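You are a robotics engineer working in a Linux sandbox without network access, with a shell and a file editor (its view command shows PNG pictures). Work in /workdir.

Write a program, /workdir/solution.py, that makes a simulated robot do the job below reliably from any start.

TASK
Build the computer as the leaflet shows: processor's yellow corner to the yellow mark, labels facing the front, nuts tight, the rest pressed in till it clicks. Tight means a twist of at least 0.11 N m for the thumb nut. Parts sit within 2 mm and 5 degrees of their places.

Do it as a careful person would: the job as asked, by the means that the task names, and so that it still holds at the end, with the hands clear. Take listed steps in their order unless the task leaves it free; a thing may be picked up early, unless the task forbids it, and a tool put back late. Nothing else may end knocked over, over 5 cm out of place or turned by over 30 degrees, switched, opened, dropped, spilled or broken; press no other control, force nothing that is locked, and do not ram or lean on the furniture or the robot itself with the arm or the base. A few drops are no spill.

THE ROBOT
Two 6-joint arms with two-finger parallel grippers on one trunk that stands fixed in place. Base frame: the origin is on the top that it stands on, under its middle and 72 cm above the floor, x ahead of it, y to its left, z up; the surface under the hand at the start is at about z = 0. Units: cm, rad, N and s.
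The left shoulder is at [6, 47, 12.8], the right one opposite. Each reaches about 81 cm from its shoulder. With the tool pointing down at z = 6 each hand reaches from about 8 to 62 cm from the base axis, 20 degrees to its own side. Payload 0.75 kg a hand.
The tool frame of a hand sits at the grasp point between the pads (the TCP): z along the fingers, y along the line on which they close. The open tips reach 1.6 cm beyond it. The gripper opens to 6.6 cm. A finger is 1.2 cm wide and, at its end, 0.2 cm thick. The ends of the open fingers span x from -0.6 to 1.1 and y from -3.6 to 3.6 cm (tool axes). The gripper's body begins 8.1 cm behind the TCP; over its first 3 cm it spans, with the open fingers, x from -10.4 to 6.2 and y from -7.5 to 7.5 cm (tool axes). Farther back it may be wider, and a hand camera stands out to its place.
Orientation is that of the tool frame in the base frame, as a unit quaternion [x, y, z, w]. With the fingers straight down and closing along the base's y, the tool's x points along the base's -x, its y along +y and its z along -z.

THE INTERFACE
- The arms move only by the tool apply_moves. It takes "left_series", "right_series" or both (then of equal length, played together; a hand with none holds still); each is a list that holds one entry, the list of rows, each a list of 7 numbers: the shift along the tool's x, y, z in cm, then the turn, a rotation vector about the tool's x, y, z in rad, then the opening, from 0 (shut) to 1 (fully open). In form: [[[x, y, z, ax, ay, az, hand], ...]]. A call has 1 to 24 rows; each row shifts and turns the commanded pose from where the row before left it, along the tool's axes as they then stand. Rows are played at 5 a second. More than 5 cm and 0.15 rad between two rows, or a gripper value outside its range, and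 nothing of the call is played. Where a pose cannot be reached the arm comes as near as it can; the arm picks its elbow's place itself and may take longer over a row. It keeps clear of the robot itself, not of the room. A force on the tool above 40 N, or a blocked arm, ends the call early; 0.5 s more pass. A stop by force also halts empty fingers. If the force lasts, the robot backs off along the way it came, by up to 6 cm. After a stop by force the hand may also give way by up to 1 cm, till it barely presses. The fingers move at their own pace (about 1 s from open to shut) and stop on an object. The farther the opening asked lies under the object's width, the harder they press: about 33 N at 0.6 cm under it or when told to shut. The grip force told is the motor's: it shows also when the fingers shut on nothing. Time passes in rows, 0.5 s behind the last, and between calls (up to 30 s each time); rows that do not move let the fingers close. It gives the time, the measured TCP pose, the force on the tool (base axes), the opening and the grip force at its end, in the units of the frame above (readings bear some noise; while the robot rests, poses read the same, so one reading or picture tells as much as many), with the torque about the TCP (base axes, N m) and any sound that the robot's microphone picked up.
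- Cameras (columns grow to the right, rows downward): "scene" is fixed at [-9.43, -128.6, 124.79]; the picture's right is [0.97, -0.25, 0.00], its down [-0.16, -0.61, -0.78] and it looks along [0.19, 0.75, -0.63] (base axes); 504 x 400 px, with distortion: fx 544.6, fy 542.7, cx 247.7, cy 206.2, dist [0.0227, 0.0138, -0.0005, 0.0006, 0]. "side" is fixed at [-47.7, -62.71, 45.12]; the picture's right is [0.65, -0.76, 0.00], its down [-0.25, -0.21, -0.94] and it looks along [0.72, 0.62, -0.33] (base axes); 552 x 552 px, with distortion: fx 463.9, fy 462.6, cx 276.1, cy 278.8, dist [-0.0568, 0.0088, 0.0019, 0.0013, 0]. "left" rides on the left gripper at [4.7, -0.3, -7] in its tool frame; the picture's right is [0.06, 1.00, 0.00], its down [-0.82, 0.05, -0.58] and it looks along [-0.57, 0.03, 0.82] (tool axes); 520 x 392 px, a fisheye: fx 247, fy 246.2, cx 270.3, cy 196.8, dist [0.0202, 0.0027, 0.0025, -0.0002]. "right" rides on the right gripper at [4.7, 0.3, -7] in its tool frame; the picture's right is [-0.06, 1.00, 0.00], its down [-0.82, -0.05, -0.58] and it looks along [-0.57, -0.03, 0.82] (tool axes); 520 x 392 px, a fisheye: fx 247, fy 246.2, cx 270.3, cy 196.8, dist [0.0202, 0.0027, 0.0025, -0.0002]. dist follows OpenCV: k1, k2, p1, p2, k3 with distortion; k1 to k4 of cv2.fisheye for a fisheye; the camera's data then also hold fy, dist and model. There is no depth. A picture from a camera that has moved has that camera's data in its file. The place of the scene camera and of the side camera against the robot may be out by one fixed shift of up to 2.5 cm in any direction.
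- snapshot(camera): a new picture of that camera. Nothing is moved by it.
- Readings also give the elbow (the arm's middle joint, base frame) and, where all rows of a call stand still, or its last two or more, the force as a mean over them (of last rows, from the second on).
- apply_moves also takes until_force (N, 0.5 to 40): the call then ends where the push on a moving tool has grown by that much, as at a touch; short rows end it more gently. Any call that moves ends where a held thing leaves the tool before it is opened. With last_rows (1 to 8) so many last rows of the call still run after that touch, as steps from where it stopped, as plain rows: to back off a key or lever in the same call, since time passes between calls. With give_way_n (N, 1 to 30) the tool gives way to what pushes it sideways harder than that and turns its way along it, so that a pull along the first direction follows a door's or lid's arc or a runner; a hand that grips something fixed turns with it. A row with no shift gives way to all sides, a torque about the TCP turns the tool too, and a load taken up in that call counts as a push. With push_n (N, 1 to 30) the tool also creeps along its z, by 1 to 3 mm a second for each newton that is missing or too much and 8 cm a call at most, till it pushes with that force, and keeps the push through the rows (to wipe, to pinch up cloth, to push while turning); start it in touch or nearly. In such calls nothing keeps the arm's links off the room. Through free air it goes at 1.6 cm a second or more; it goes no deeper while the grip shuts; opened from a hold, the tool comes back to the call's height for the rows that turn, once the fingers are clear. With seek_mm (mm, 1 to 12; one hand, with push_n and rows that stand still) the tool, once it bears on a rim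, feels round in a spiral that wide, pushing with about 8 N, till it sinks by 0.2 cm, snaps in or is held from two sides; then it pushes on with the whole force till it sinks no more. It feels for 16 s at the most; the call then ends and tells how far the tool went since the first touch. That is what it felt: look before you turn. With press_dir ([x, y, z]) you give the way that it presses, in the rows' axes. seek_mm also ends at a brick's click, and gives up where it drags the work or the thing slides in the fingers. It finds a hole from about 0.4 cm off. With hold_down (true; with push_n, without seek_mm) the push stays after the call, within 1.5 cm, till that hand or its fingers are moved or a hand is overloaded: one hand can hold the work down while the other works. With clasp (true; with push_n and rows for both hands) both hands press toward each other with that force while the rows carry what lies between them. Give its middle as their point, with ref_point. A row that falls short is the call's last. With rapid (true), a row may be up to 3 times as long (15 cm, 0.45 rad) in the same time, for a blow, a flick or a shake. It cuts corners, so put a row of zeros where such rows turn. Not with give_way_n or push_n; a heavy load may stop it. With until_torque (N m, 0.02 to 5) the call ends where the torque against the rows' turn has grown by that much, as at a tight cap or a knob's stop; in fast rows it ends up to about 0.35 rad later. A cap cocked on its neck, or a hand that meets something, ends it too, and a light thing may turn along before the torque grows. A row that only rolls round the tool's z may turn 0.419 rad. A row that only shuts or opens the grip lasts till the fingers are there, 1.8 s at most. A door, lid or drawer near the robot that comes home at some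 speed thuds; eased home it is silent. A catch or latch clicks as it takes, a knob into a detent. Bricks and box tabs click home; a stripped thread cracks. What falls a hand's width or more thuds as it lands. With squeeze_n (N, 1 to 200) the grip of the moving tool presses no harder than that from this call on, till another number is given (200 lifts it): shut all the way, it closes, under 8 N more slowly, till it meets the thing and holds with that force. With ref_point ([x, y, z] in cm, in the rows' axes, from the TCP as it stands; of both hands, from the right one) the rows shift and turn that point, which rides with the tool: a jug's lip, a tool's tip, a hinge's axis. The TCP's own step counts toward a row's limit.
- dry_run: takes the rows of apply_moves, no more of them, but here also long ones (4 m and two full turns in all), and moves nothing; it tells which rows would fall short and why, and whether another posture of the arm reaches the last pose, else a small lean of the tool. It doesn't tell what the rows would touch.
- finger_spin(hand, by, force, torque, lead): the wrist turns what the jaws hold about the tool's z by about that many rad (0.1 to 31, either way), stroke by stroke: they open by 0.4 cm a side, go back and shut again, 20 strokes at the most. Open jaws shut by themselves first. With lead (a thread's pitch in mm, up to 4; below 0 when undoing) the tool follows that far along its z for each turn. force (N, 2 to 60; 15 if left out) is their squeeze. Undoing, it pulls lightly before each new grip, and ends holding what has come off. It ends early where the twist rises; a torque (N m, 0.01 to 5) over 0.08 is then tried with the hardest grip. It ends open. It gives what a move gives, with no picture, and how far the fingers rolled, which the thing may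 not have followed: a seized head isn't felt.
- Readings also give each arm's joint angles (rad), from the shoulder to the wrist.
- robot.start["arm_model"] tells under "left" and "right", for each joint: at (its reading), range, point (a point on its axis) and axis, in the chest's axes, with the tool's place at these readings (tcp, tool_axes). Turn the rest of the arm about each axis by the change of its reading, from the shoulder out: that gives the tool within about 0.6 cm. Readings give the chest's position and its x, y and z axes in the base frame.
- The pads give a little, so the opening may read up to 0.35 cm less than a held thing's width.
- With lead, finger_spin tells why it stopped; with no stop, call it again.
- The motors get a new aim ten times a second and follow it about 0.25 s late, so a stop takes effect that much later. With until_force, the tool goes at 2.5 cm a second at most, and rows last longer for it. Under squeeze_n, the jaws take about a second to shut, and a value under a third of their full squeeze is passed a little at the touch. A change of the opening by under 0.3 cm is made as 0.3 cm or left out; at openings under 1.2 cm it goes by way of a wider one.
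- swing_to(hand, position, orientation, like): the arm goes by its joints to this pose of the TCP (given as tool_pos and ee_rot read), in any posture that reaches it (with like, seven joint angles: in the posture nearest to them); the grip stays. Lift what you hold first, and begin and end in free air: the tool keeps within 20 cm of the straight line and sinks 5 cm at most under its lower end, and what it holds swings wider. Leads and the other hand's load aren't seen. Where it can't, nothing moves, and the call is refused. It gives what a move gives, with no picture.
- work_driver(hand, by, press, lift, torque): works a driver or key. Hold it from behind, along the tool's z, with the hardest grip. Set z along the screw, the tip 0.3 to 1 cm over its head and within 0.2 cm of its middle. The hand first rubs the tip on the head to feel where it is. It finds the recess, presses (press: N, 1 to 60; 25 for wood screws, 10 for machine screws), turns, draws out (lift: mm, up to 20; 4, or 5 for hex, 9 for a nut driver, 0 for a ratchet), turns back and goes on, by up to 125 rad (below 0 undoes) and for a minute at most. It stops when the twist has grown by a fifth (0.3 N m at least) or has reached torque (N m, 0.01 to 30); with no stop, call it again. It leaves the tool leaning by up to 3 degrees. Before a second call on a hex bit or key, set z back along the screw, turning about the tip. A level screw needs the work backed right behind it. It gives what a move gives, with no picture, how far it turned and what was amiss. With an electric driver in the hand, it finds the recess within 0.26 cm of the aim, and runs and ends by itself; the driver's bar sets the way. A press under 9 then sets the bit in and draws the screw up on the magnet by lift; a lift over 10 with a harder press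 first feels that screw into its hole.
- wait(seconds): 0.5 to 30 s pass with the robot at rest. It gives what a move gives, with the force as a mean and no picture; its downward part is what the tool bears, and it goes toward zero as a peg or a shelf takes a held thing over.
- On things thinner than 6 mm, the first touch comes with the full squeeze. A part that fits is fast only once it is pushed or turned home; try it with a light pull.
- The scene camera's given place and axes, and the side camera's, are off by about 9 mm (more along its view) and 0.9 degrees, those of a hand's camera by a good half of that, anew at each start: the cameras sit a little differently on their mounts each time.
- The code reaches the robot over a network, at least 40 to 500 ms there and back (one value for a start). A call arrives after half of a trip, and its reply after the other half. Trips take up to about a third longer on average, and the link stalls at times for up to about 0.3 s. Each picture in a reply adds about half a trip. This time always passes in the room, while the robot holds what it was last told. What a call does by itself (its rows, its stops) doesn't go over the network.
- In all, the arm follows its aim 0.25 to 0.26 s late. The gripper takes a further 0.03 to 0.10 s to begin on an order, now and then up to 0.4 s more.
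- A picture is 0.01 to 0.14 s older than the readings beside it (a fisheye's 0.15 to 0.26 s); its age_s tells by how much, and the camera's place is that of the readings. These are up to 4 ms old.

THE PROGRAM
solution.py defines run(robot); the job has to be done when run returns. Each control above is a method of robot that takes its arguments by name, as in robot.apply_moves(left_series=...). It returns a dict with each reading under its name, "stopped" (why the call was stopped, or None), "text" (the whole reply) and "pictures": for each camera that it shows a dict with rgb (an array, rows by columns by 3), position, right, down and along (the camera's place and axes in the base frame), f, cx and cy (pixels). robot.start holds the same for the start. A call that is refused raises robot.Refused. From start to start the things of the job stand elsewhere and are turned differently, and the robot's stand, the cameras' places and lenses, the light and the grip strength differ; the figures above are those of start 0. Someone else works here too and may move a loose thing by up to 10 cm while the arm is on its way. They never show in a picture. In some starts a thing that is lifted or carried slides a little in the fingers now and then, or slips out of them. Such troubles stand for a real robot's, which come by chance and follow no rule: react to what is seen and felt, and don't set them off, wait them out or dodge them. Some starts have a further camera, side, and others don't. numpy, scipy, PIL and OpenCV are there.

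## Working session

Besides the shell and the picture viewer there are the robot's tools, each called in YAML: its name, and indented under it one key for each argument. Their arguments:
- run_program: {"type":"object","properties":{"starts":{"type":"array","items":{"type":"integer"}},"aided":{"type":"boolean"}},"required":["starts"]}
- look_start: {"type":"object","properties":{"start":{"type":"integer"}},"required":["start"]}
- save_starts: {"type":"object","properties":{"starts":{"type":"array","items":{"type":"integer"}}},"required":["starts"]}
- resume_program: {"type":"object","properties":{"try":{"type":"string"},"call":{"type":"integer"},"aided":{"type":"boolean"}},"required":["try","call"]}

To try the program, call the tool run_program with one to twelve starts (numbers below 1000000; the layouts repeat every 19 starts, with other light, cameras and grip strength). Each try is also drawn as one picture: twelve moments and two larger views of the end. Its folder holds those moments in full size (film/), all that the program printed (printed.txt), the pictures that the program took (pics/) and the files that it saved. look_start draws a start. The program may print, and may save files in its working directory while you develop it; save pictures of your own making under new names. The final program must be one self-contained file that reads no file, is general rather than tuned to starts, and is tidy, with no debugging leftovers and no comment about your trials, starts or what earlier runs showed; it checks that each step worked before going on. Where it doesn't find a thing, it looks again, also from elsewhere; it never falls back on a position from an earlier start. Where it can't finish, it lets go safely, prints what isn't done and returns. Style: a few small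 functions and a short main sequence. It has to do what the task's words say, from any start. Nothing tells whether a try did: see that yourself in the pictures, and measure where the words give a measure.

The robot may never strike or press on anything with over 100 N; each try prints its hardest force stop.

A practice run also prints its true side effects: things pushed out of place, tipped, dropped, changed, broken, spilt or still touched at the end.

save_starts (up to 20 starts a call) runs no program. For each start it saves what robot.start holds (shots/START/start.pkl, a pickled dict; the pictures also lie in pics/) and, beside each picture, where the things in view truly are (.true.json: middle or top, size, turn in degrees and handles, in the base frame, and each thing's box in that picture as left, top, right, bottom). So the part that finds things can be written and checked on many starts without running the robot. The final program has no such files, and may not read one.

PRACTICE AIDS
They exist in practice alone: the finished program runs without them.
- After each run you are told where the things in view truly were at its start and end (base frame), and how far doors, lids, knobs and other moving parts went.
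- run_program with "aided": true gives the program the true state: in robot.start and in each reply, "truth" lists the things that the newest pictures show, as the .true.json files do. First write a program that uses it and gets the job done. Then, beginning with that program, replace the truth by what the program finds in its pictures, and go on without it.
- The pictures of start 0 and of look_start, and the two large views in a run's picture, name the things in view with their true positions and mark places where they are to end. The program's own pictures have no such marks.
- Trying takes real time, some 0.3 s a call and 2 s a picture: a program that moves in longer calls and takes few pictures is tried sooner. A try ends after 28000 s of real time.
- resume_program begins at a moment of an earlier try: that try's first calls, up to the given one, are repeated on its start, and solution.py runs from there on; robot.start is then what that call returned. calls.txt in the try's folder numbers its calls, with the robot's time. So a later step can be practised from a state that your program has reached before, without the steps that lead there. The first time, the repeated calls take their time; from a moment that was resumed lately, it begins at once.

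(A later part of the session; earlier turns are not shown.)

View /workdir/tmp/m.png

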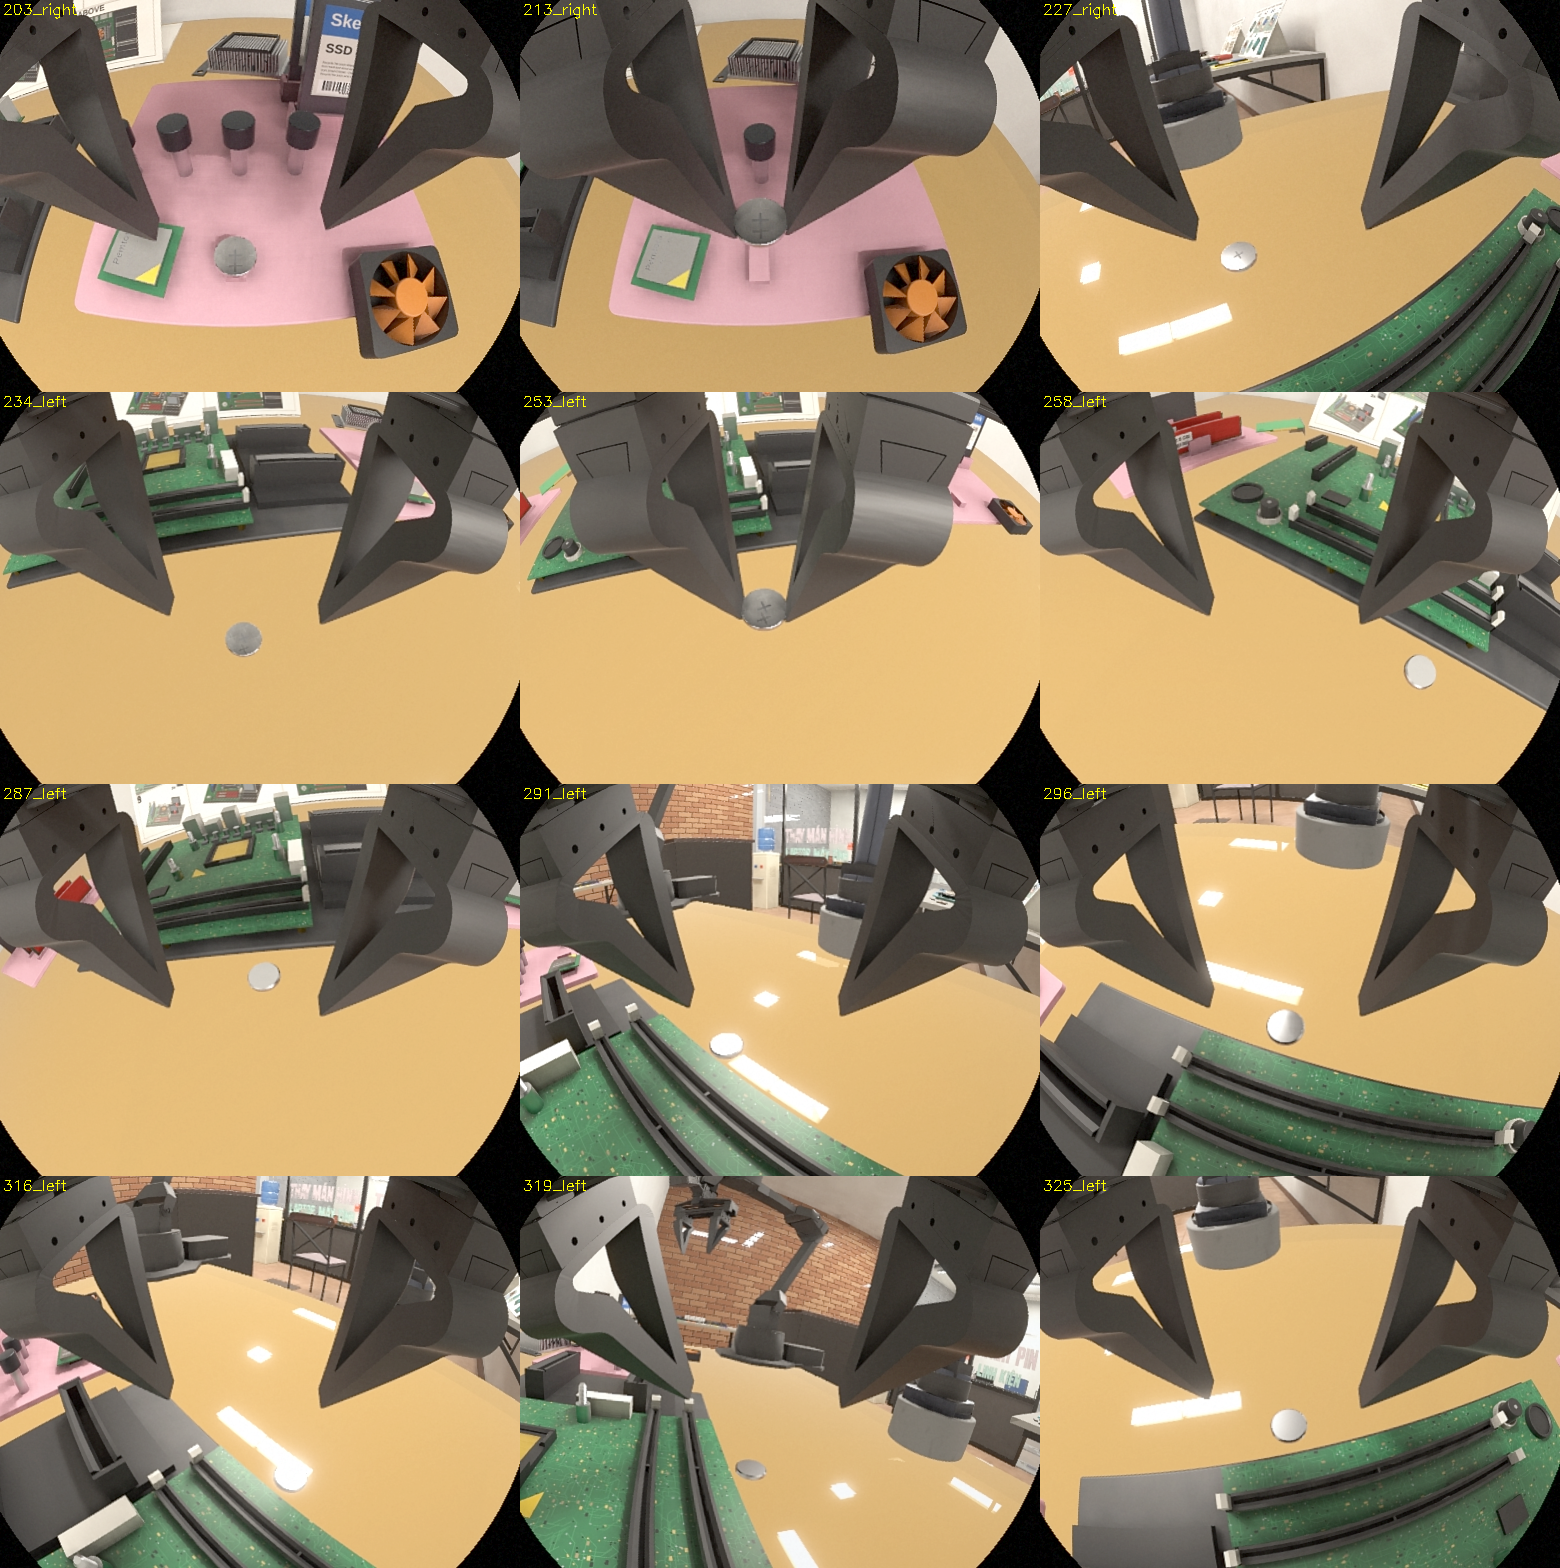

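```bash
cd /workdir; for r in 054_start52 051_start27 059_start63; do echo "== $r"; awk '/coin cell [lr]+ /{p=1} /processor [lr]+ /{p=0} p' runs/$r/log.txt | cut -c1-330 | head -62; done
```

```text
== 054_start52
coin cell r 3.2 tilt 0 relay
    refined ['20/36', '37/44', '47/53']
    straddle 0.67 [ 0.03 -0.05 -0.15]    held 47 54 [ 0.    0.01 -0.15] [-0.34 -0.    0.01]
    refined ['45/50', '36/46']
coin cell l 10.6 tilt 0 
    refined ['47/50', '36/46', '48/51']
    straddle -0.06 [0.07 0.04 0.25]  0N [-0.08 -0.05  0.42]    4N [-0.07 -0.03  0.4 ]  
    held 38 49 [-0.   0.2  0.1] [-0.59 -0.01 -0.02]
    held 34 57 [-0.    0.21  0.1 ] [ 0.3   0.07 -0.03]
    carrier board 641 0.73
    held 24 50 [-0.    0.19  0.07] [-0.07  0.02 -0.01]
  lined 1 [-0.05  0.01 -0.04] [0.5 0.1 0.1]
@over1 189
    entered [-0.07 -0.1   0.3 ]
@let1 193
    carrier board 341 0.72
  0N [ 0.07 -0.01  0.27]    4N [ 0.09 -0.02  0.26]    8N [ 0.1  -0.04  0.21]    12N [ 0.09 -0.05  0.19]    16N [ 0.09 -0.05  0.19]    20N [ 0.09 -0.05  0.19]    24N [ 0.08 -0.05  0.18]    28N [ 0.08 -0.05  0.17]    32N [ 0.07 -0.05  0.16]  
    refined ['32/46', '27/28']
  seen [0.26 0.29 0.06]
    carrier board 347 0.75
  0N [-0.07 -0.04  0.28]    4N [-0.05 -0.05  0.27]    8N [-0.04 -0.07  0.26]    12N [-0.03 -0.06  0.22]    16N [-0.03 -0.06  0.2 ]    20N [-0.03 -0.06  0.19]    24N [-0.03 -0.06  0.18]    28N [-0.02 -0.06  0.16]    32N [-0.03 -0.06  0.16]  
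    refined ['44/45', '31/33']
  seen [0.24 0.34 0.05]
coin cell l 7.6 tilt 0 
    refined ['44/45', '31/33', '42/48']
    straddle 0.38 [-0.    0.04 -0.16]    width 2.53
!! the coin cell was missed ['', '']
@trouble1 260
    refined ['44/45', '33/34']
  seen [0.23 0.33 0.04]
coin cell l 8.3 tilt 0 
    refined ['44/45', '33/34', '41/48']
    straddle 0.4 [-0.   -0.02 -0.01]    width 2.45
!! the coin cell was missed ['', '']
@trouble1b 282
    refined ['44/45', '25/27']
  seen [0.26 0.29 0.11]
coin cell l 12.1 tilt 0 
    refined ['44/45', '25/27', '47/49']
    straddle 0.33 [ 0.05 -0.05 -0.06]    width 2.45
!! the coin cell was missed ['', '']
@trouble1c 301
    refined ['43/44', '44/45']
  seen [0.22 0.31 0.13]
coin cell l 11.0 tilt 0 
    refined ['43/44', '44/45', '45/48']
    straddle 0.35 [-0.01  0.03 -0.05]    width 2.52
!! the coin cell was missed ['', '']
@trouble1d 322
    refined ['46/47', '38/40']
  seen [0.24 0.31 0.11]
coin cell l 12.3 tilt 0 
    refined ['46/47', '39/40', '46/48']
    straddle 0.34 [-0.    0.01 -0.15]    width 2.45
!! the coin cell was missed ['', '']
@trouble1e 342
@end1 342
    merits [206, 207]
    refined ['149/184', '95/129']
== 051_start27
coin cell r 2.2 tilt 0 relay
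    refined ['30/44', '43/46', '38/53']
    straddle 0.69 [ 0.03 -0.01 -0.06]    held 31 51 [-0.01 -0.04 -0.07] [ 0.78  0.01 -0.  ]
    refined ['32/38', '38/44']
coin cell l 11.2 tilt 0 
    refined ['33/39', '39/44', '0/50']
!! the coin cell is not where it was [None, None]
@trouble1 222
    refined ['0/35', '0/48']
    merits [-1, -1, -1]
    carrier board 1879 0.81
    carrier tray 165 0.25
    moved [ 0.27  0.55 -0.01 -0.    0.    0.12] 0.83
    carrier rack 110 0.73
    refined ['43/45', '32/35']
!! no way to hold the coin cell [None, None]
@trouble1b 257
    refined ['32/36', '39/40']
!! no way to hold the coin cell [None, None]
@trouble1c 263
    refined ['38/39', '33/36']
!! no way to hold the coin cell [None, None]
@trouble1d 270
    refined ['45/46', '28/34']
!! no way to hold the coin cell [None, None]
@trouble1e 276
== 059_start63
coin cell r 12.9 tilt 10 
    refined ['39/45', '28/42', '43/52']
    straddle 0.6 [ 0.1   0.03 -0.06]    held 37 55 [-0.    0.01 -0.04] [-0.66 -0.03  0.02]
    carrier board 378 0.72
    held 38 65 [-0.   -0.01 -0.09] [-0.07 -0.07  0.02]
  lined 3 [ 0.    0.03 -0.09] [-0.9 -0.2 -0. ]
@over1 253
    entered [0.13 0.16 0.49]    entered [ 0.02 -0.02  0.48]
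@let1 259
    carrier board 298 0.68

@in1 268
    merits [429, 427]
    refined ['140/148', '156/176']
```

```bash
cd /workdir; cat src/plan.py; cat src/parts.py; sed -n 1,60p src/model.py | cut -c1-200
```

```text
from finder import *


# ---------------------------------------------------------------- choosing grasps

GAPS, GAP_COSTS = (0.8, 0.45, 0.2, -0.1), np.array([[0], [0.4], [1.5], [np.inf]])


def held_at(part):
    return part.holder.tool @ part.holder.trim @ part.at


def strain(arm, q):
    """A cost for postures near the arm's limits."""
    read = q - arm.offset.value
    margin = np.minimum(read - JOINT_LOW, JOINT_HIGH - read)
    cost = ((1 - margin / (0.3, 0.15, 0.7, 0.5, 0.2, 0.3)).clip(0) ** 2).sum(-1) * 3 + 0.15 * read[..., 3] ** 2
    return np.where(arm.reaches(q), cost, np.inf)


def access(cell, arm, tools, widths, ground, lift, touch=0.3):
    """For tool poses at which fingers close or open: a cost, and how far (a side) they can be open.

    The hand must be able to rise by lift; touch is how much too low the tips may be for what is under them.
    """
    q = arm.ik(tools)
    cost = np.max([strain(arm, q), strain(arm, arm.ik(shift(z=lift) @ tools)), strain(arm, arm.ik(tools @ shift(z=-min(lift, 3))))], 0)
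    cost, gap = cost + np.where(tools[:, 2, 2] < 0.1, 6 * (1 + tools[:, 2, 2]), np.inf), np.zeros(len(tools))
    tried = np.flatnonzero(np.isfinite(cost))
    if len(tried):
        rooms = [np.minimum(*(cell.room(arm, at, ground, np.minimum(widths[tried] + 2 * g, FULL_WIDTH), [], loaded=False)
                              for at in (q[tried], arm.ik(tools[tried] @ shift(z=-1.6))))) for g in GAPS]
        rooms = np.minimum.accumulate(rooms[::-1])[::-1]
        costs = np.where(rooms > -0.3 - touch / 2, 6 * (0.3 - rooms).clip(0) + 50 * (-rooms - touch).clip(0), np.inf) + GAP_COSTS
        cost[tried], gap[tried] = cost[tried] + costs.min(0), np.take(GAPS, costs.argmin(0))
    return cost, gap


class Options:
    """How well an arm can use each grasp of a part at a pose, and under which of its like turns."""

    def __init__(self, cell, arm, part, at, lift, touch):
        tools, widths, _ = part.grasps
        poses = at @ part.kind.alike
        cost, gap = (a.reshape(len(poses), -1) for a in access(
            cell, arm, (poses[:, None] @ tools).reshape(-1, 4, 4), np.tile(widths, len(poses)), cell.ground([part]), lift, touch))
        gap = np.minimum(gap, 0.2) if part.kind.lands else gap
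        self.at, self.cost, self.gap = poses[cost.argmin(0)], cost.min(0), gap[cost.argmin(0), np.arange(len(tools))]


def companions(part, one):
    """A cost for each grasp as the second hand's, while a hand holds by the given one."""
    tools, widths, costs = part.grasps
    clear = (outside(hand_shapes(tools[one], widths[one] + 1.2), hand_points(tools, widths + 1.2)) - 0.6 * HAND_PADS).min(1)
    back = (outside(hand_shapes(np.eye(4), widths.max()), carry(inv(tools) @ tools[one], HAND.frame_points(3.2))) - 0.8).min(1)
    return np.where((clear > 0.15) & (back > 0), 2 * (1.2 - clear).clip(0) + tools[:, :3, 2] @ tools[one, :3, 2] + 1, np.inf)


def meeting(cell, part, giver, held, taken):
    """A pose of the part in which two hands can hold it by the given grasps; None if there is none."""
    taker, n = cell.other(giver), 3000
    poses = pose(Rotation.random(n, random_state=RANDOM).as_matrix(), RANDOM.uniform((14, -8, 13), (34, 8, 24), (n, 3))) @ shift(*-part.shape.middle)
    joints = {arm: np.array([arm.ik(poses @ grasp @ shift(z=back)) for back in (0, -5)]) for arm, grasp in ((giver, held), (taker, taken))}
    cost = sum(strain(arm, q).max(0) for arm, q in joints.items()) + 0.1 * poses[:, 2, 3]
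    tried = np.argsort(cost)[:np.isfinite(cost).sum()]
    for arm, ends in joints.items():
        for q in ends:
            tried = tried[cell.room(arm, q[tried], cell.ground([part]), 4.0, [], 2.0, False) > 1] if len(tried) else tried
    return poses[tried[0]] if len(tried) else None


def chains(cell, part, first, last):
    """Sequences of (arm, grasp number) from the first costs to the last ones, with their costs."""
    costs = part.kind.grasps[2]
    mates = functools.cache(lambda one: companions(part, one))
    cheapest = lambda cost: [i for i in np.argsort(cost)[:8] if np.isfinite(cost[i])]
    for arm in cell.arms:
        total = first[arm] + last[arm] + 2 * costs
        yield from ((total[i], [(arm, i)]) for i in cheapest(total))
    if min(np.min(first[arm] + last[arm] + 2 * costs) for arm in cell.arms) < 10 or part.shape.high.max() < 3:
        return
    for arm in cell.arms:
        other = cell.other(arm)
        for i in cheapest(first[arm] + costs):
            total = first[arm][i] + costs[i] + mates(i) + last[other] + 2 * costs + 6
            yield from ((total[j], [(arm, i), (other, j)]) for j in cheapest(total)[:2])
            for k in cheapest(last[arm] + 2 * costs)[:3]:
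                total = first[arm][i] + costs[i] + mates(i) + 0.3 * costs + mates(k) + last[arm][k] + 2 * costs[k] + 11
                yield from ((total[j], [(arm, i), (other, j), (arm, k)]) for j in cheapest(total)[:1])


def bench(cell, part):
    """A free spot on the table between the arms, as a pose of the part standing there."""
    spots = np.mgrid[9:46:1.0, -26:27:1.0, 0:1].reshape(3, -1).T
    radii = np.arange(0, 11.0, 0.5)
    heights = cell.ground([part]).height(spots[:, None, None] + radii[:, None, None] * ROUND[:, :3, 0]).max(-1)
    low, tall = (0.5 * (~np.logical_or.accumulate(heights > limit, 1)).sum(1) for limit in (0.05, 7))
    far = np.max([np.linalg.norm(spots - arm.root * (1, 1, 0), axis=1) for arm in cell.arms], 0)
    return shift(*spots[np.argmax(np.minimum(low, part.shape.high.max() + 4.5) + tall - 0.25 * far)])


def on_bench(cell, part, turned):
    """The poses in which a part, turned as given, touches the bare table."""
    turned = pose(turned[..., :3, :3]).reshape(-1, 4, 4) @ shift(*-part.shape.middle)
    return bench(cell, part) @ pose(at=np.outer(-carry(turned, part.shape.corners)[..., 2].min(1), Z)) @ turned


def resting(cell, part):
    """A pose on the bare table to which the hand can take its part, as upright as may be."""
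    arm, poses = part.holder, on_bench(cell, part, ROUND[:, None] @ np.r_[KEYED, DOWN @ SWIVELS[:36] @ part.at])
    costs = access(cell, arm, poses @ inv(part.at), np.full(len(poses), arm.width), cell.ground([part]), 4)[0] + 8 * np.arccos(poses[:, 2, 2].clip(-1, 1))
    if not np.isfinite(costs.min()):
        raise Trouble(f"no place to put the {part.name} down")
    return poses[costs.argmin()]


class Plan:
    """The cheapest workable sequence of grasps that takes a part from one pose (None: from the hand) to another."""

    def __init__(self, cell, part, start, goal, rise):
        tools, self.cost, self.steepness = part.grasps[0], np.inf, 0
        picks = {arm: Options(cell, arm, part, start, 4, 0) for arm in cell.arms if start is not None}
        places = {arm: Options(cell, arm, part, goal, rise, 0.3) for arm in cell.arms}
        first = {arm: picks[arm].cost + part.dislikes() if picks else np.where((np.arange(len(tools)) == part.grasp) & (arm is part.holder), 0, np.inf) for arm in cell.arms}
        for cost, chain in sorted(chains(cell, part, first, {arm: places[arm].cost for arm in cell.arms}), key=lambda c: c[0])[:25]:
            if all(meeting(cell, part, giver, tools[i], tools[j]) is not None for (giver, i), (_, j) in itertools.pairwise(chain)):
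                (taker, _), (placer, last) = chain[0], chain[-1]
                self.cost, self.chain, self.pick, self.goal, self.gap = cost, chain, picks.get(taker), places[placer].at[last], places[placer].gap[last]
                self.steepness = -(self.goal @ tools[last])[2, 2]
                return


def releases(cell, part):
    """Poses in which a part may be let go over the table to stand there. One that has fallen over is tipped so far that it falls back."""
    lean = np.degrees(np.arccos(np.clip((held_at(part) if part.holder else part.at)[2, 2], -1, 1)))
    if lean < (60 if part.shape in (BEEPER, PROCESSOR, FAN) else 135):
        return on_bench(cell, part, ROUND[:24 // len(part.kind.alike):6])
    headings = turn(2, RANDOM.uniform(0, 60)) @ ROUND[::4, None]
    if part.shape not in (PROCESSOR, FAN):
        return on_bench(cell, part, headings @ turn(1, lean - 60))
    tipped = on_bench(cell, part, headings @ turn(1, 73 if part.shape is PROCESSOR else 64) @ SQUARE[:4 // len(part.kind.alike)])
    return np.concatenate([shift(z=drop) @ tipped for drop in (0.2, 1.5, 2.8)])


def pick_cost(cell, part, at):
    return min(Options(cell, arm, part, at, 4, 0).cost.min() for arm in cell.arms)


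def drag_way(cell, part):
    """An arm, a pose of its shut fingers on top of a part, and a shift that makes the part much easier to take; None if there is none."""
    ground, points, middle = cell.ground([part]), carry(part.at, part.shape.hull_points), carry(part.at, part.shape.middle)
    spot, steps = np.r_[middle[:2], cell.ground().height(middle)], np.linspace(0, 1, 15)[:, None]
    tools = shift(*spot) @ (ROUND[::2, None, None] @ SWIVELS[:4, None] @ ROUND[::2]).reshape(-1, 4, 4) @ DOWN @ shift(*-TIP)
    moves = np.concatenate([far * ROUND[:, :3, 0] for far in (3, 6, 10, 14)])
    bumps = (ground.height(points + (steps * moves[:, None])[:, :, None]) > points[:, 2] + 0.15).sum(-1)
    moves = moves[np.all(bumps <= bumps[:, :1], 1)]
    costs = np.array([pick_cost(cell, part, shift(*move) @ part.at) + 0.1 * np.linalg.norm(move) for move in moves])
    for move in moves[np.argsort(costs)[:np.sum(costs < pick_cost(cell, part, part.at) - 4)]]:
        ease = np.array([np.max([access(cell, arm, shift(*step * move) @ tools, np.zeros(len(tools)), ground, 3)[0] for step in steps[::2]], 0) for arm in cell.arms])
        if ease.min() < 9:
            side, number = np.unravel_index(ease.argmin(), ease.shape)
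            note('    drag', move, np.sort(costs)[0], ease.min(), tools[number, :3, 2])  # dbg
            return cell.arms[side], tools[number], move
    return None


def next_leg(cell, part):
    """A plan that takes a part to its seat, or first to a free spot on the table where that makes it much easier."""
    seat, start = cell.board.at @ part.seat, None if part.holder else part.at
    best = direct = Plan(cell, part, start, seat, part.kind.entry + 2)
    cost = direct.cost - 1.0 + 20 * (part.shape is NUT and direct.steepness < 0.9)
    onward = functools.cache(lambda yaw: Plan(cell, part, on_bench(cell, part, turn(2, yaw))[0], seat, part.kind.entry + 2).cost)
    for release in releases(cell, part) if cost > 3 and part.kind.stands else ():
        first, tipped = Plan(cell, part, start, release, 3), release[2, 2] < 0.99
        total = first.cost + (release[2, 3] - 3 if tipped else onward(heading(release)) if first.cost < cost else 0)
        if total < cost:
            best, cost = first, total
    if not np.isfinite(best.cost) and start is not None:
        ways = lambda stop: sum(np.isfinite(Options(cell, arm, part, stop, 4, 0).cost).sum() for arm in cell.arms)
        stops = sorted(on_bench(cell, part, turn(2, RANDOM.uniform(0, 60)) @ ROUND[::4] @ start), key=ways, reverse=True)
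        best = next((plan for stop in stops if np.isfinite((plan := Plan(cell, part, start, stop, 3)).cost)), best)
    if not np.isfinite(best.cost):
        raise Trouble(f"no way to hold the {part.name}")
    return best, best is direct
from space import *


# ---------------------------------------------------------------- the parts and the ways to hold them

ROUND = pose(rot(2, np.radians(np.arange(0, 360, 15))))
SQUARE, TWOFOLD, KEYED = ROUND[::6], ROUND[::12], ROUND[:1]
SWIVELS = np.concatenate([pose(rot(1, np.radians(np.arange(0, 360, 10)))) @ flip for flip in TWOFOLD])
HALF_STEPS = ((5, 0), (10, 0), (0, 5), (5, 5), (10, 5))     # degrees: finer leaning grasps, for a small part in a tight corner


class Kind:
    """A sort of part.

    alike: the turns under which it is the same. entry: how far above its seat it meets its socket.
    presser: the point and the spread (along x or y) of two fingertips that press it home.
    grips: the point between the pads, the closing axis, the width, how far the tips pass that point, a cost,
    and perhaps the range of the fingers' slope against the part's z.
    push: how hard (N) it is pushed while held. funnel: how far aside it may meet its socket.
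    lands: the tips must come down on its rim. play: how far aside, up and turned it may lie if it does not click.
    """

    def __init__(self, name, shape, alike, entry, presser, *grips, push=32, funnel=0.14, lands=False, play=None):
        self.name, self.shape, self.alike, self.entry, self.presser, self.grips = name, shape, alike, entry, presser, grips
        self.push, self.funnel, self.lands, self.play, size = push, funnel, lands, play, shape.high - shape.low
        self.stands = size[:2].min() > 0.4 * size[2]

    def grasps(self):
        """Tool poses in the part's frame, with their widths and costs."""
        out, points = [], np.r_[self.shape.frame_points(0.5), self.shape.skin[0]]
        for spot, axis, width, depth, cost, *slopes in self.grips:
            tools = pose(np.roll(np.eye(3), axis - 1, 0), spot) @ SWIVELS
            leaning = tools[(np.abs(tools[:, 2, 2] + 0.77) < 0.14) & (self.shape is BEEPER and not cost)]
            tools = np.concatenate([tools] + [turn(2, yaw) @ leaning @ turn(1, tilt) for yaw, tilt in HALF_STEPS]) @ shift(*(depth * Z - TIP))
            free = outside(hand_shapes(np.eye(4), width + 0.2), carry(inv(tools), points)).min(1) > 0
            free &= tools[:, 2, 2] == tools[:, 2, 2].clip(*slopes or (-2, 2))
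            out += [(tool, width, cost) for tool in tools[free]]
        return [np.array(column) for column in zip(*out)]


KINDS = {kind.name: kind for kind in (
    Kind("beeper", BEEPER, ROUND, 0.45, ((0, 0, 1.2), 0, 0), ((0, 0, 0.85), 0, 1.2, 0.3, 0), ((0, 0, 0.8), 0, 1.2, 0.1, 1), push=12, funnel=0.25),
    Kind("coin cell", COIN, ROUND, 0.3, ((0, 0, 0.31), 0, 0.8), ((0, 0, 0.15), 0, 2.0, 0.2, 0, -2, -0.93), push=-1, funnel=0.08),
    Kind("processor", PROCESSOR, KEYED, 0.2, None,
         *[((0, 0, 0.26), axis, 2.92, 0.04, *rest) for axis in (0, 1) for rest in ((0, -2, -0.99), (2.5, -0.99, -0.93))],
         *[((0, 0, 0.05), axis, 3.75, 0, 2, 0.6, 0.8) for axis in (0, 1)],
         push=4, funnel=0.2, lands=True, play=(0.16, 0.12, 3)),
    Kind("heat sink", SINK, TWOFOLD, 1.1, None, ((0, 0, 2.6), 0, 5.62, 0.7, 0), push=4, play=(0.22, 0.3, 4.5)),
    Kind("thumb nut", NUT, ROUND, 0.87, None, ((0, 0, 3.3), 0, 1.77, 0.5, 0), ((0, 0, 3.3), 0, 1.77, 0.2, 0.7), push=8),
    Kind("fan", FAN, SQUARE, 0.4, ((0, 0, 1.5), 0, 0.6), ((0, 0, 0.95), 0, 4.96, 0.4, 0), ((0, 0, 0.7), 0, 4.96, 0.3, 1, 0.6, 0.9)),
    Kind("memory stick", MEMORY, KEYED, 1.4, ((0, 0, 3.42), 1, 5),
         *[((0, y, 2.9), 0, 0.57, 0.55, abs(y)) for y in (0, -4, 4)], *[((0, y, 1.7), 2, 3.42, 0.2, 3) for y in (-2, 2)], push=24),
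    Kind("network card", NETWORK, KEYED, 0.8, ((0.65, 0, 5.58), 0, 2.5),
         *[((x, 0, z), 1, 0.16, 0.8, cost) for x, z, cost in ((0.3, 4.7, 0), (-1, 4.7, 1.5), (-2.6, 4.7, 3), (-2.6, 3.2, 3), (-2.6, 1.7, 3))],
         *[((x, 0, 2.82), 2, 5.58, depth, cost) for x in (1.5, -0.2) for depth, cost in ((0.75, 2), (0.45, 3))],
         *[((-2.3, 0, 3.18), 2, 4.86, depth, cost) for depth, cost in ((0.6, 2.5), (0.3, 3.5))],
         *[((3.5, 0.95, z), 0, 0.09, 0.5, 2) for z in (3.5, 5.4)]),
    Kind("graphics card", GRAPHICS, KEYED, 0.8, ((1.2, 0, 6.42), 0, 5),
         *[((x, 0.71, 5.2), 1, 1.58, 1.0, abs(x - 0.6)) for x in (0.6, -4.5)], ((-0.5, 0.8, 3.78), 2, 4.8, 0.3, 3), ((-4, 0, 3.6), 2, 5.64, 0.6, 5)),
    Kind("drive", DRIVE, KEYED, 2.25, ((0, 0, 10), 1, 4), *[((0, y, z), 0, 0.7, 1.1, abs(y)) for y, z in ((0, 8.7), (-2.3, 5), (2.3, 5))]))}


class Part(Body):
    """A part, its seat on the board, and where a holder offers it."""

    def __init__(self, name, seat, mat=None, home=None):
        super().__init__(name, KINDS[name].shape)
        self.kind, self.seat, self.mat, self.home = KINDS[name], shift(*seat), mat, home
        self.grasp, self.proofs, self.tried = None, [], []
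        self.attempts = self.presses = self.turned = 0

    @property
    def grasps(self):
        """The ways to hold it, with the one in use as it truly is."""
        tools, widths, costs = self.kind.grasps
        used = (np.arange(len(tools)) == self.grasp) & (self.holder is not None)
        return np.where(used[:, None, None], inv(self.at), tools), widths, costs

    def dislikes(self):
        """A cost for each grasp that is like one by which the part was to be taken before."""
        tools = self.kind.grasps[0]
        return sum(1.5 * np.exp(-((tools - tools[number]) ** 2).sum((1, 2))) for number in self.tried)


def leaflet_steps(tray, rack):
    """The parts that each step of the leaflet builds in."""
    return [[Part("beeper", (-8.0, 9.73, PCB)), Part("coin cell", (-6.59, 12.74, PCB + 0.1), tray, shift(-7.6, 1.7, 1.3))],
            [Part("processor", (1.8, 0.7, PCB + 0.35), tray, shift(-7.5, 6.5, 1.3) @ turn(2, 80))],
            [Part("heat sink", (1.8, 0.7, PCB + 0.72))],
            [Part("thumb nut", (*STUDS[i], PCB + 1.33), tray, shift(-1.5, y, 0.6)) for i, y in ((0, -2), (3, 1.5), (1, 5), (2, 8.5))],
            [Part("fan", (1.8, 0.7, PCB + 3.74))],
            [Part("memory stick", (x, 1.11, PCB + 0.12), rack, shift(0, y, 0.6) @ turn(2, 90)) for x, y in ((-5.63, -7.25), (-7.82, -2.75))],
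            [Part("network card", (5.78, 13.74, PCB + 0.33), rack, shift(0, 1.75, 0.6)),
             Part("graphics card", (2.0, 9.84, PCB + 0.33), rack, shift(0, 6.7, 0.6))],
            [Part("drive", (x, -11.0, PCB - 0.46), tray, shift(home, -6, 0.6)) for x, home in ((4, 7.1), (-4, 2.5))]]
from vision import *

# The board's frame lies on the table under its middle, x away from the robot. A part's frame lies
# under its foot and is turned as the board's when the part is built in.
PCB, SINK_TOP = 2.06, 3.02
STUDS = [(x, y) for y in (-4.0, 5.4) for x in (4.8, -1.2)]
BOARD = Shape(box("black", -10, 10, -15.5, 15.5, 0.4, PCB - 1.2), *[solid.moved(shift(z=PCB)) for solid in (
    box("board", -9.5, 9.5, -6.0, 15.0, -0.16, 0),
    block("black", 1.8, 0.7, 4.48, 4.52, 0, 0.35), block("gold", 1.8, 0.7, 3.35, 3.35, 0.3, 0.36),
    *[block("black", 1.8, y, 4.48, 0.35, 0.3, 0.5) for y in (-1.385, 2.785)],
    prism("yellow", [(-0.05, 4.04), (-1.52, 4.04), (-1.52, 2.56)], 0, 0.02),
    block("black", -2.88, 7.13, 1.4, 2.0, 0, 0.19), block("white", -2.2, -5.39, 3.6, 1.04, 0, 1.2),
    disc("black", -6.59, 12.74, 2.45, 0, 0.38), disc("white", -8.0, 9.73, 1.72, 0, 0.45), disc("unknown", -8.0, 9.73, 1.25, 0, 0.46),
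    block("black", 3.22, 9.84, 9.16, 0.8, 0, 1.06), block("black", 6.42, 13.74, 4.05, 0.8, 0, 1.06),
    *[block("black", x, 1.11, 0.7, 14.0, 0, 0.55) for x in (-5.6, -7.8)],
    *[block("white", x, y, 0.57, 0.33, 0.6, 1.43) for x in (-5.6, -7.8) for y in (-5.82, 8.04)],
    *[block("black", x, -11.0, 1.66, 8.0, -1.2, 1.78) for x in (-4, 4)],
    *[block("black", 5.72, 4.5 - 1.25 * i, 0.6, 0.8, 0, 0.32) for i in range(7)],
    *[disc("metal", 6.62, 4.5 - 1.25 * i, 0.66, 0, 0.8) for i in range(7)],
    *[block("metal", 8.62, y, 2.0, wide, 0, top) for y, wide, top in
      ((6.11, 1.8, 2.82), (3.8, 1.6, 1.62), (1.4, 1.6, 2.62), (-1.8, 3.2, 1.4), (-4.6, 1.6, 3.01))],
    *[disc("metal", x, y, wide, 0, top) for x, y in STUDS for wide, top in ((0.88, 1.13), (0.5, 2.2))])])

PROCESSOR = Shape(block("green", 0, 0, 3.75, 3.75, 0, 0.11), block("grey", 0, 0, 2.92, 2.92, 0.11, 0.41),
                  prism("yellow", [(-1.44, 1.44), (-0.35, 1.44), (-1.44, 0.35)], 0.4, 0.42))
COIN = Shape(disc("metal", 0, 0, 2.0, 0, 0.3), disc("grey", 0, 0, 2.0, 0.2, 0.31))
BEEPER = Shape(disc("black", 0, 0, 1.2, 0, 1.19), disc("grey", 0, 0, 0.26, 1.1, 1.21))
NUT = Shape(disc("chrome", 0, 0, 0.9, 0, 2.6), disc("black", 0, 0, 1.77, 2.61, 3.99))
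SINK = Shape(block("metal", 0, 0, 3.0, 3.0, 0, 0.4), block("metal", 0, 0, 5.62, 7.55, 0.4, SINK_TOP),
             *[block("black", 0, y, 7.65, 1.38, 0.44, 0.64) for y in (-4.74, 4.74)],
             *[block("black", x, 0, 0.24, 5.64, SINK_TOP, 3.42) for x in (-2.7, 2.7)],
             *[block("black", 0, y, 5.64, 0.24, SINK_TOP, 3.42) for y in (-2.7, 2.7)])
FAN = Shape(prism("black", [(a * x, b * y) for a, b in ((2.48, 2.25), (2.25, 2.48)) for x in (1, -1) for y in (1, -1)], 0, 1.5),
            disc("blades", 0, 0, 4.6, 1.4, 1.51), disc("orange", 0, 0, 1.7, 1.4, 1.52))
MEMORY = Shape(block("board", 0, 0, 0.13, 13.36, 0.52, 3.13), block("gold", 0, 0, 0.14, 13.36, 0, 0.52),
               block("red", 0, 0, 0.57, 12.64, 0.55, 3.42), box("white", -0.3, 0, 1.42, 5.32, 1.27, 2.92))
GRAPHICS = Shape(box("black", -7.3, 7.21, -0.08, 0.08, 0.78, 6.42), box("gold", -3.08, 5.43, -0.08, 0.08, 0.02, 0.78),
                 box("blue", -5.87, 5.04, 0.08, 1.5, 1.35, 6.17), box("metal", 7.21, 7.3, -0.15, 1.53, 0.92, 7.03),
                 disc("black", -0.8, -3.75, 4.2, 1.4, 1.53).moved(turn(0, -90)), box("metal", 5.9, 7.21, 0.08, 0.7, 1.8, 5.0))
NETWORK = Shape(box("green", -3.55, 3.45, -0.08, 0.08, 0.76, 5.58), box("gold", -1.07, 2.33, -0.08, 0.08, 0.03, 0.76),
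                box("metal", 3.45, 3.54, -0.15, 1.53, 0.93, 6.22), box("metal", 1.35, 3.45, 0.08, 1.43, 2.8, 4.4),
                box("black", -1.5, 0.25, 0.08, 0.25, 1.45, 3.2))
DRIVE = Shape(block("black", 0, 0, 0.7, 7, 0, 10), box("white", -0.37, 0, -2.82, 2.82, 3.39, 7.6), box("blue", -0.37, 0, -2.82, 2.82, 7.6, 9.46))
TRAY = Shape(block("pink", 0, 0, 21.5, 21, 0, 0.6), *[block("pink", x, -6, 1.6, 7.9, 0.6, 2.6) for x in (2.5, 7.1)],
             *[disc("metal", -1.5, y, 0.4, 0.6, 1.2) for y in (8.5, 5, 1.5, -2)],
             block("pink", -7.5, 6.5, 2.1, 2.1, 0.6, 1.3), block("pink", -7.6, 1.7, 2.1, 1.05, 0.6, 1.3))
RACK = Shape(block("pink", 0, 0, 21.5, 21, 0, 0.6), *[block("pink", 0, y, 2.8, 1.65, 0.6, 2.5) for y in (-7.25, -2.75)],
             *[block("pink", 0, y, 2.8, 1.2, 0.6, 2.5) for y in (1.75, 6.75)])
DESK = Shape(box("table", -38.8, 41.2, -60, 60, -3, 0), box("backdrop", -60, 44, 60.5, 75, -3, 90), box("backdrop", 42, 55, -90, 75, -3, 90))
LEAFLET = Shape(*[solid.moved(turn(1, 30)) for solid in (box("white", 0, 0.2, -21.1, 21.1, 0, 30), box("backdrop", -0.02, 0.1, -20, 20, 1.2, 28.5))],
                prism("unknown", [(1.5, -22), (1.5, 22), (20, -22), (20, 22)], 0, 2))
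STAND = Shape(*[prism("black", [(6 + 11.2 * np.cos(a), y + 11.2 * np.sin(a)) for a in np.radians(np.arange(22.5, 360, 45))], 0, 0.6) for y in (47, -47)],
              *[disc("unknown", 6, y, 16.5, 0, 17) for y in (47, -47)],
              *[box("unknown", -15, 0, y - 6, y + 6, 0, 9) for y in (47, -47)],
              disc("unknown", 0, 0, 12, 0, 14), box("unknown", -15, 3, -3.5, 3.5, 0, 90))
```

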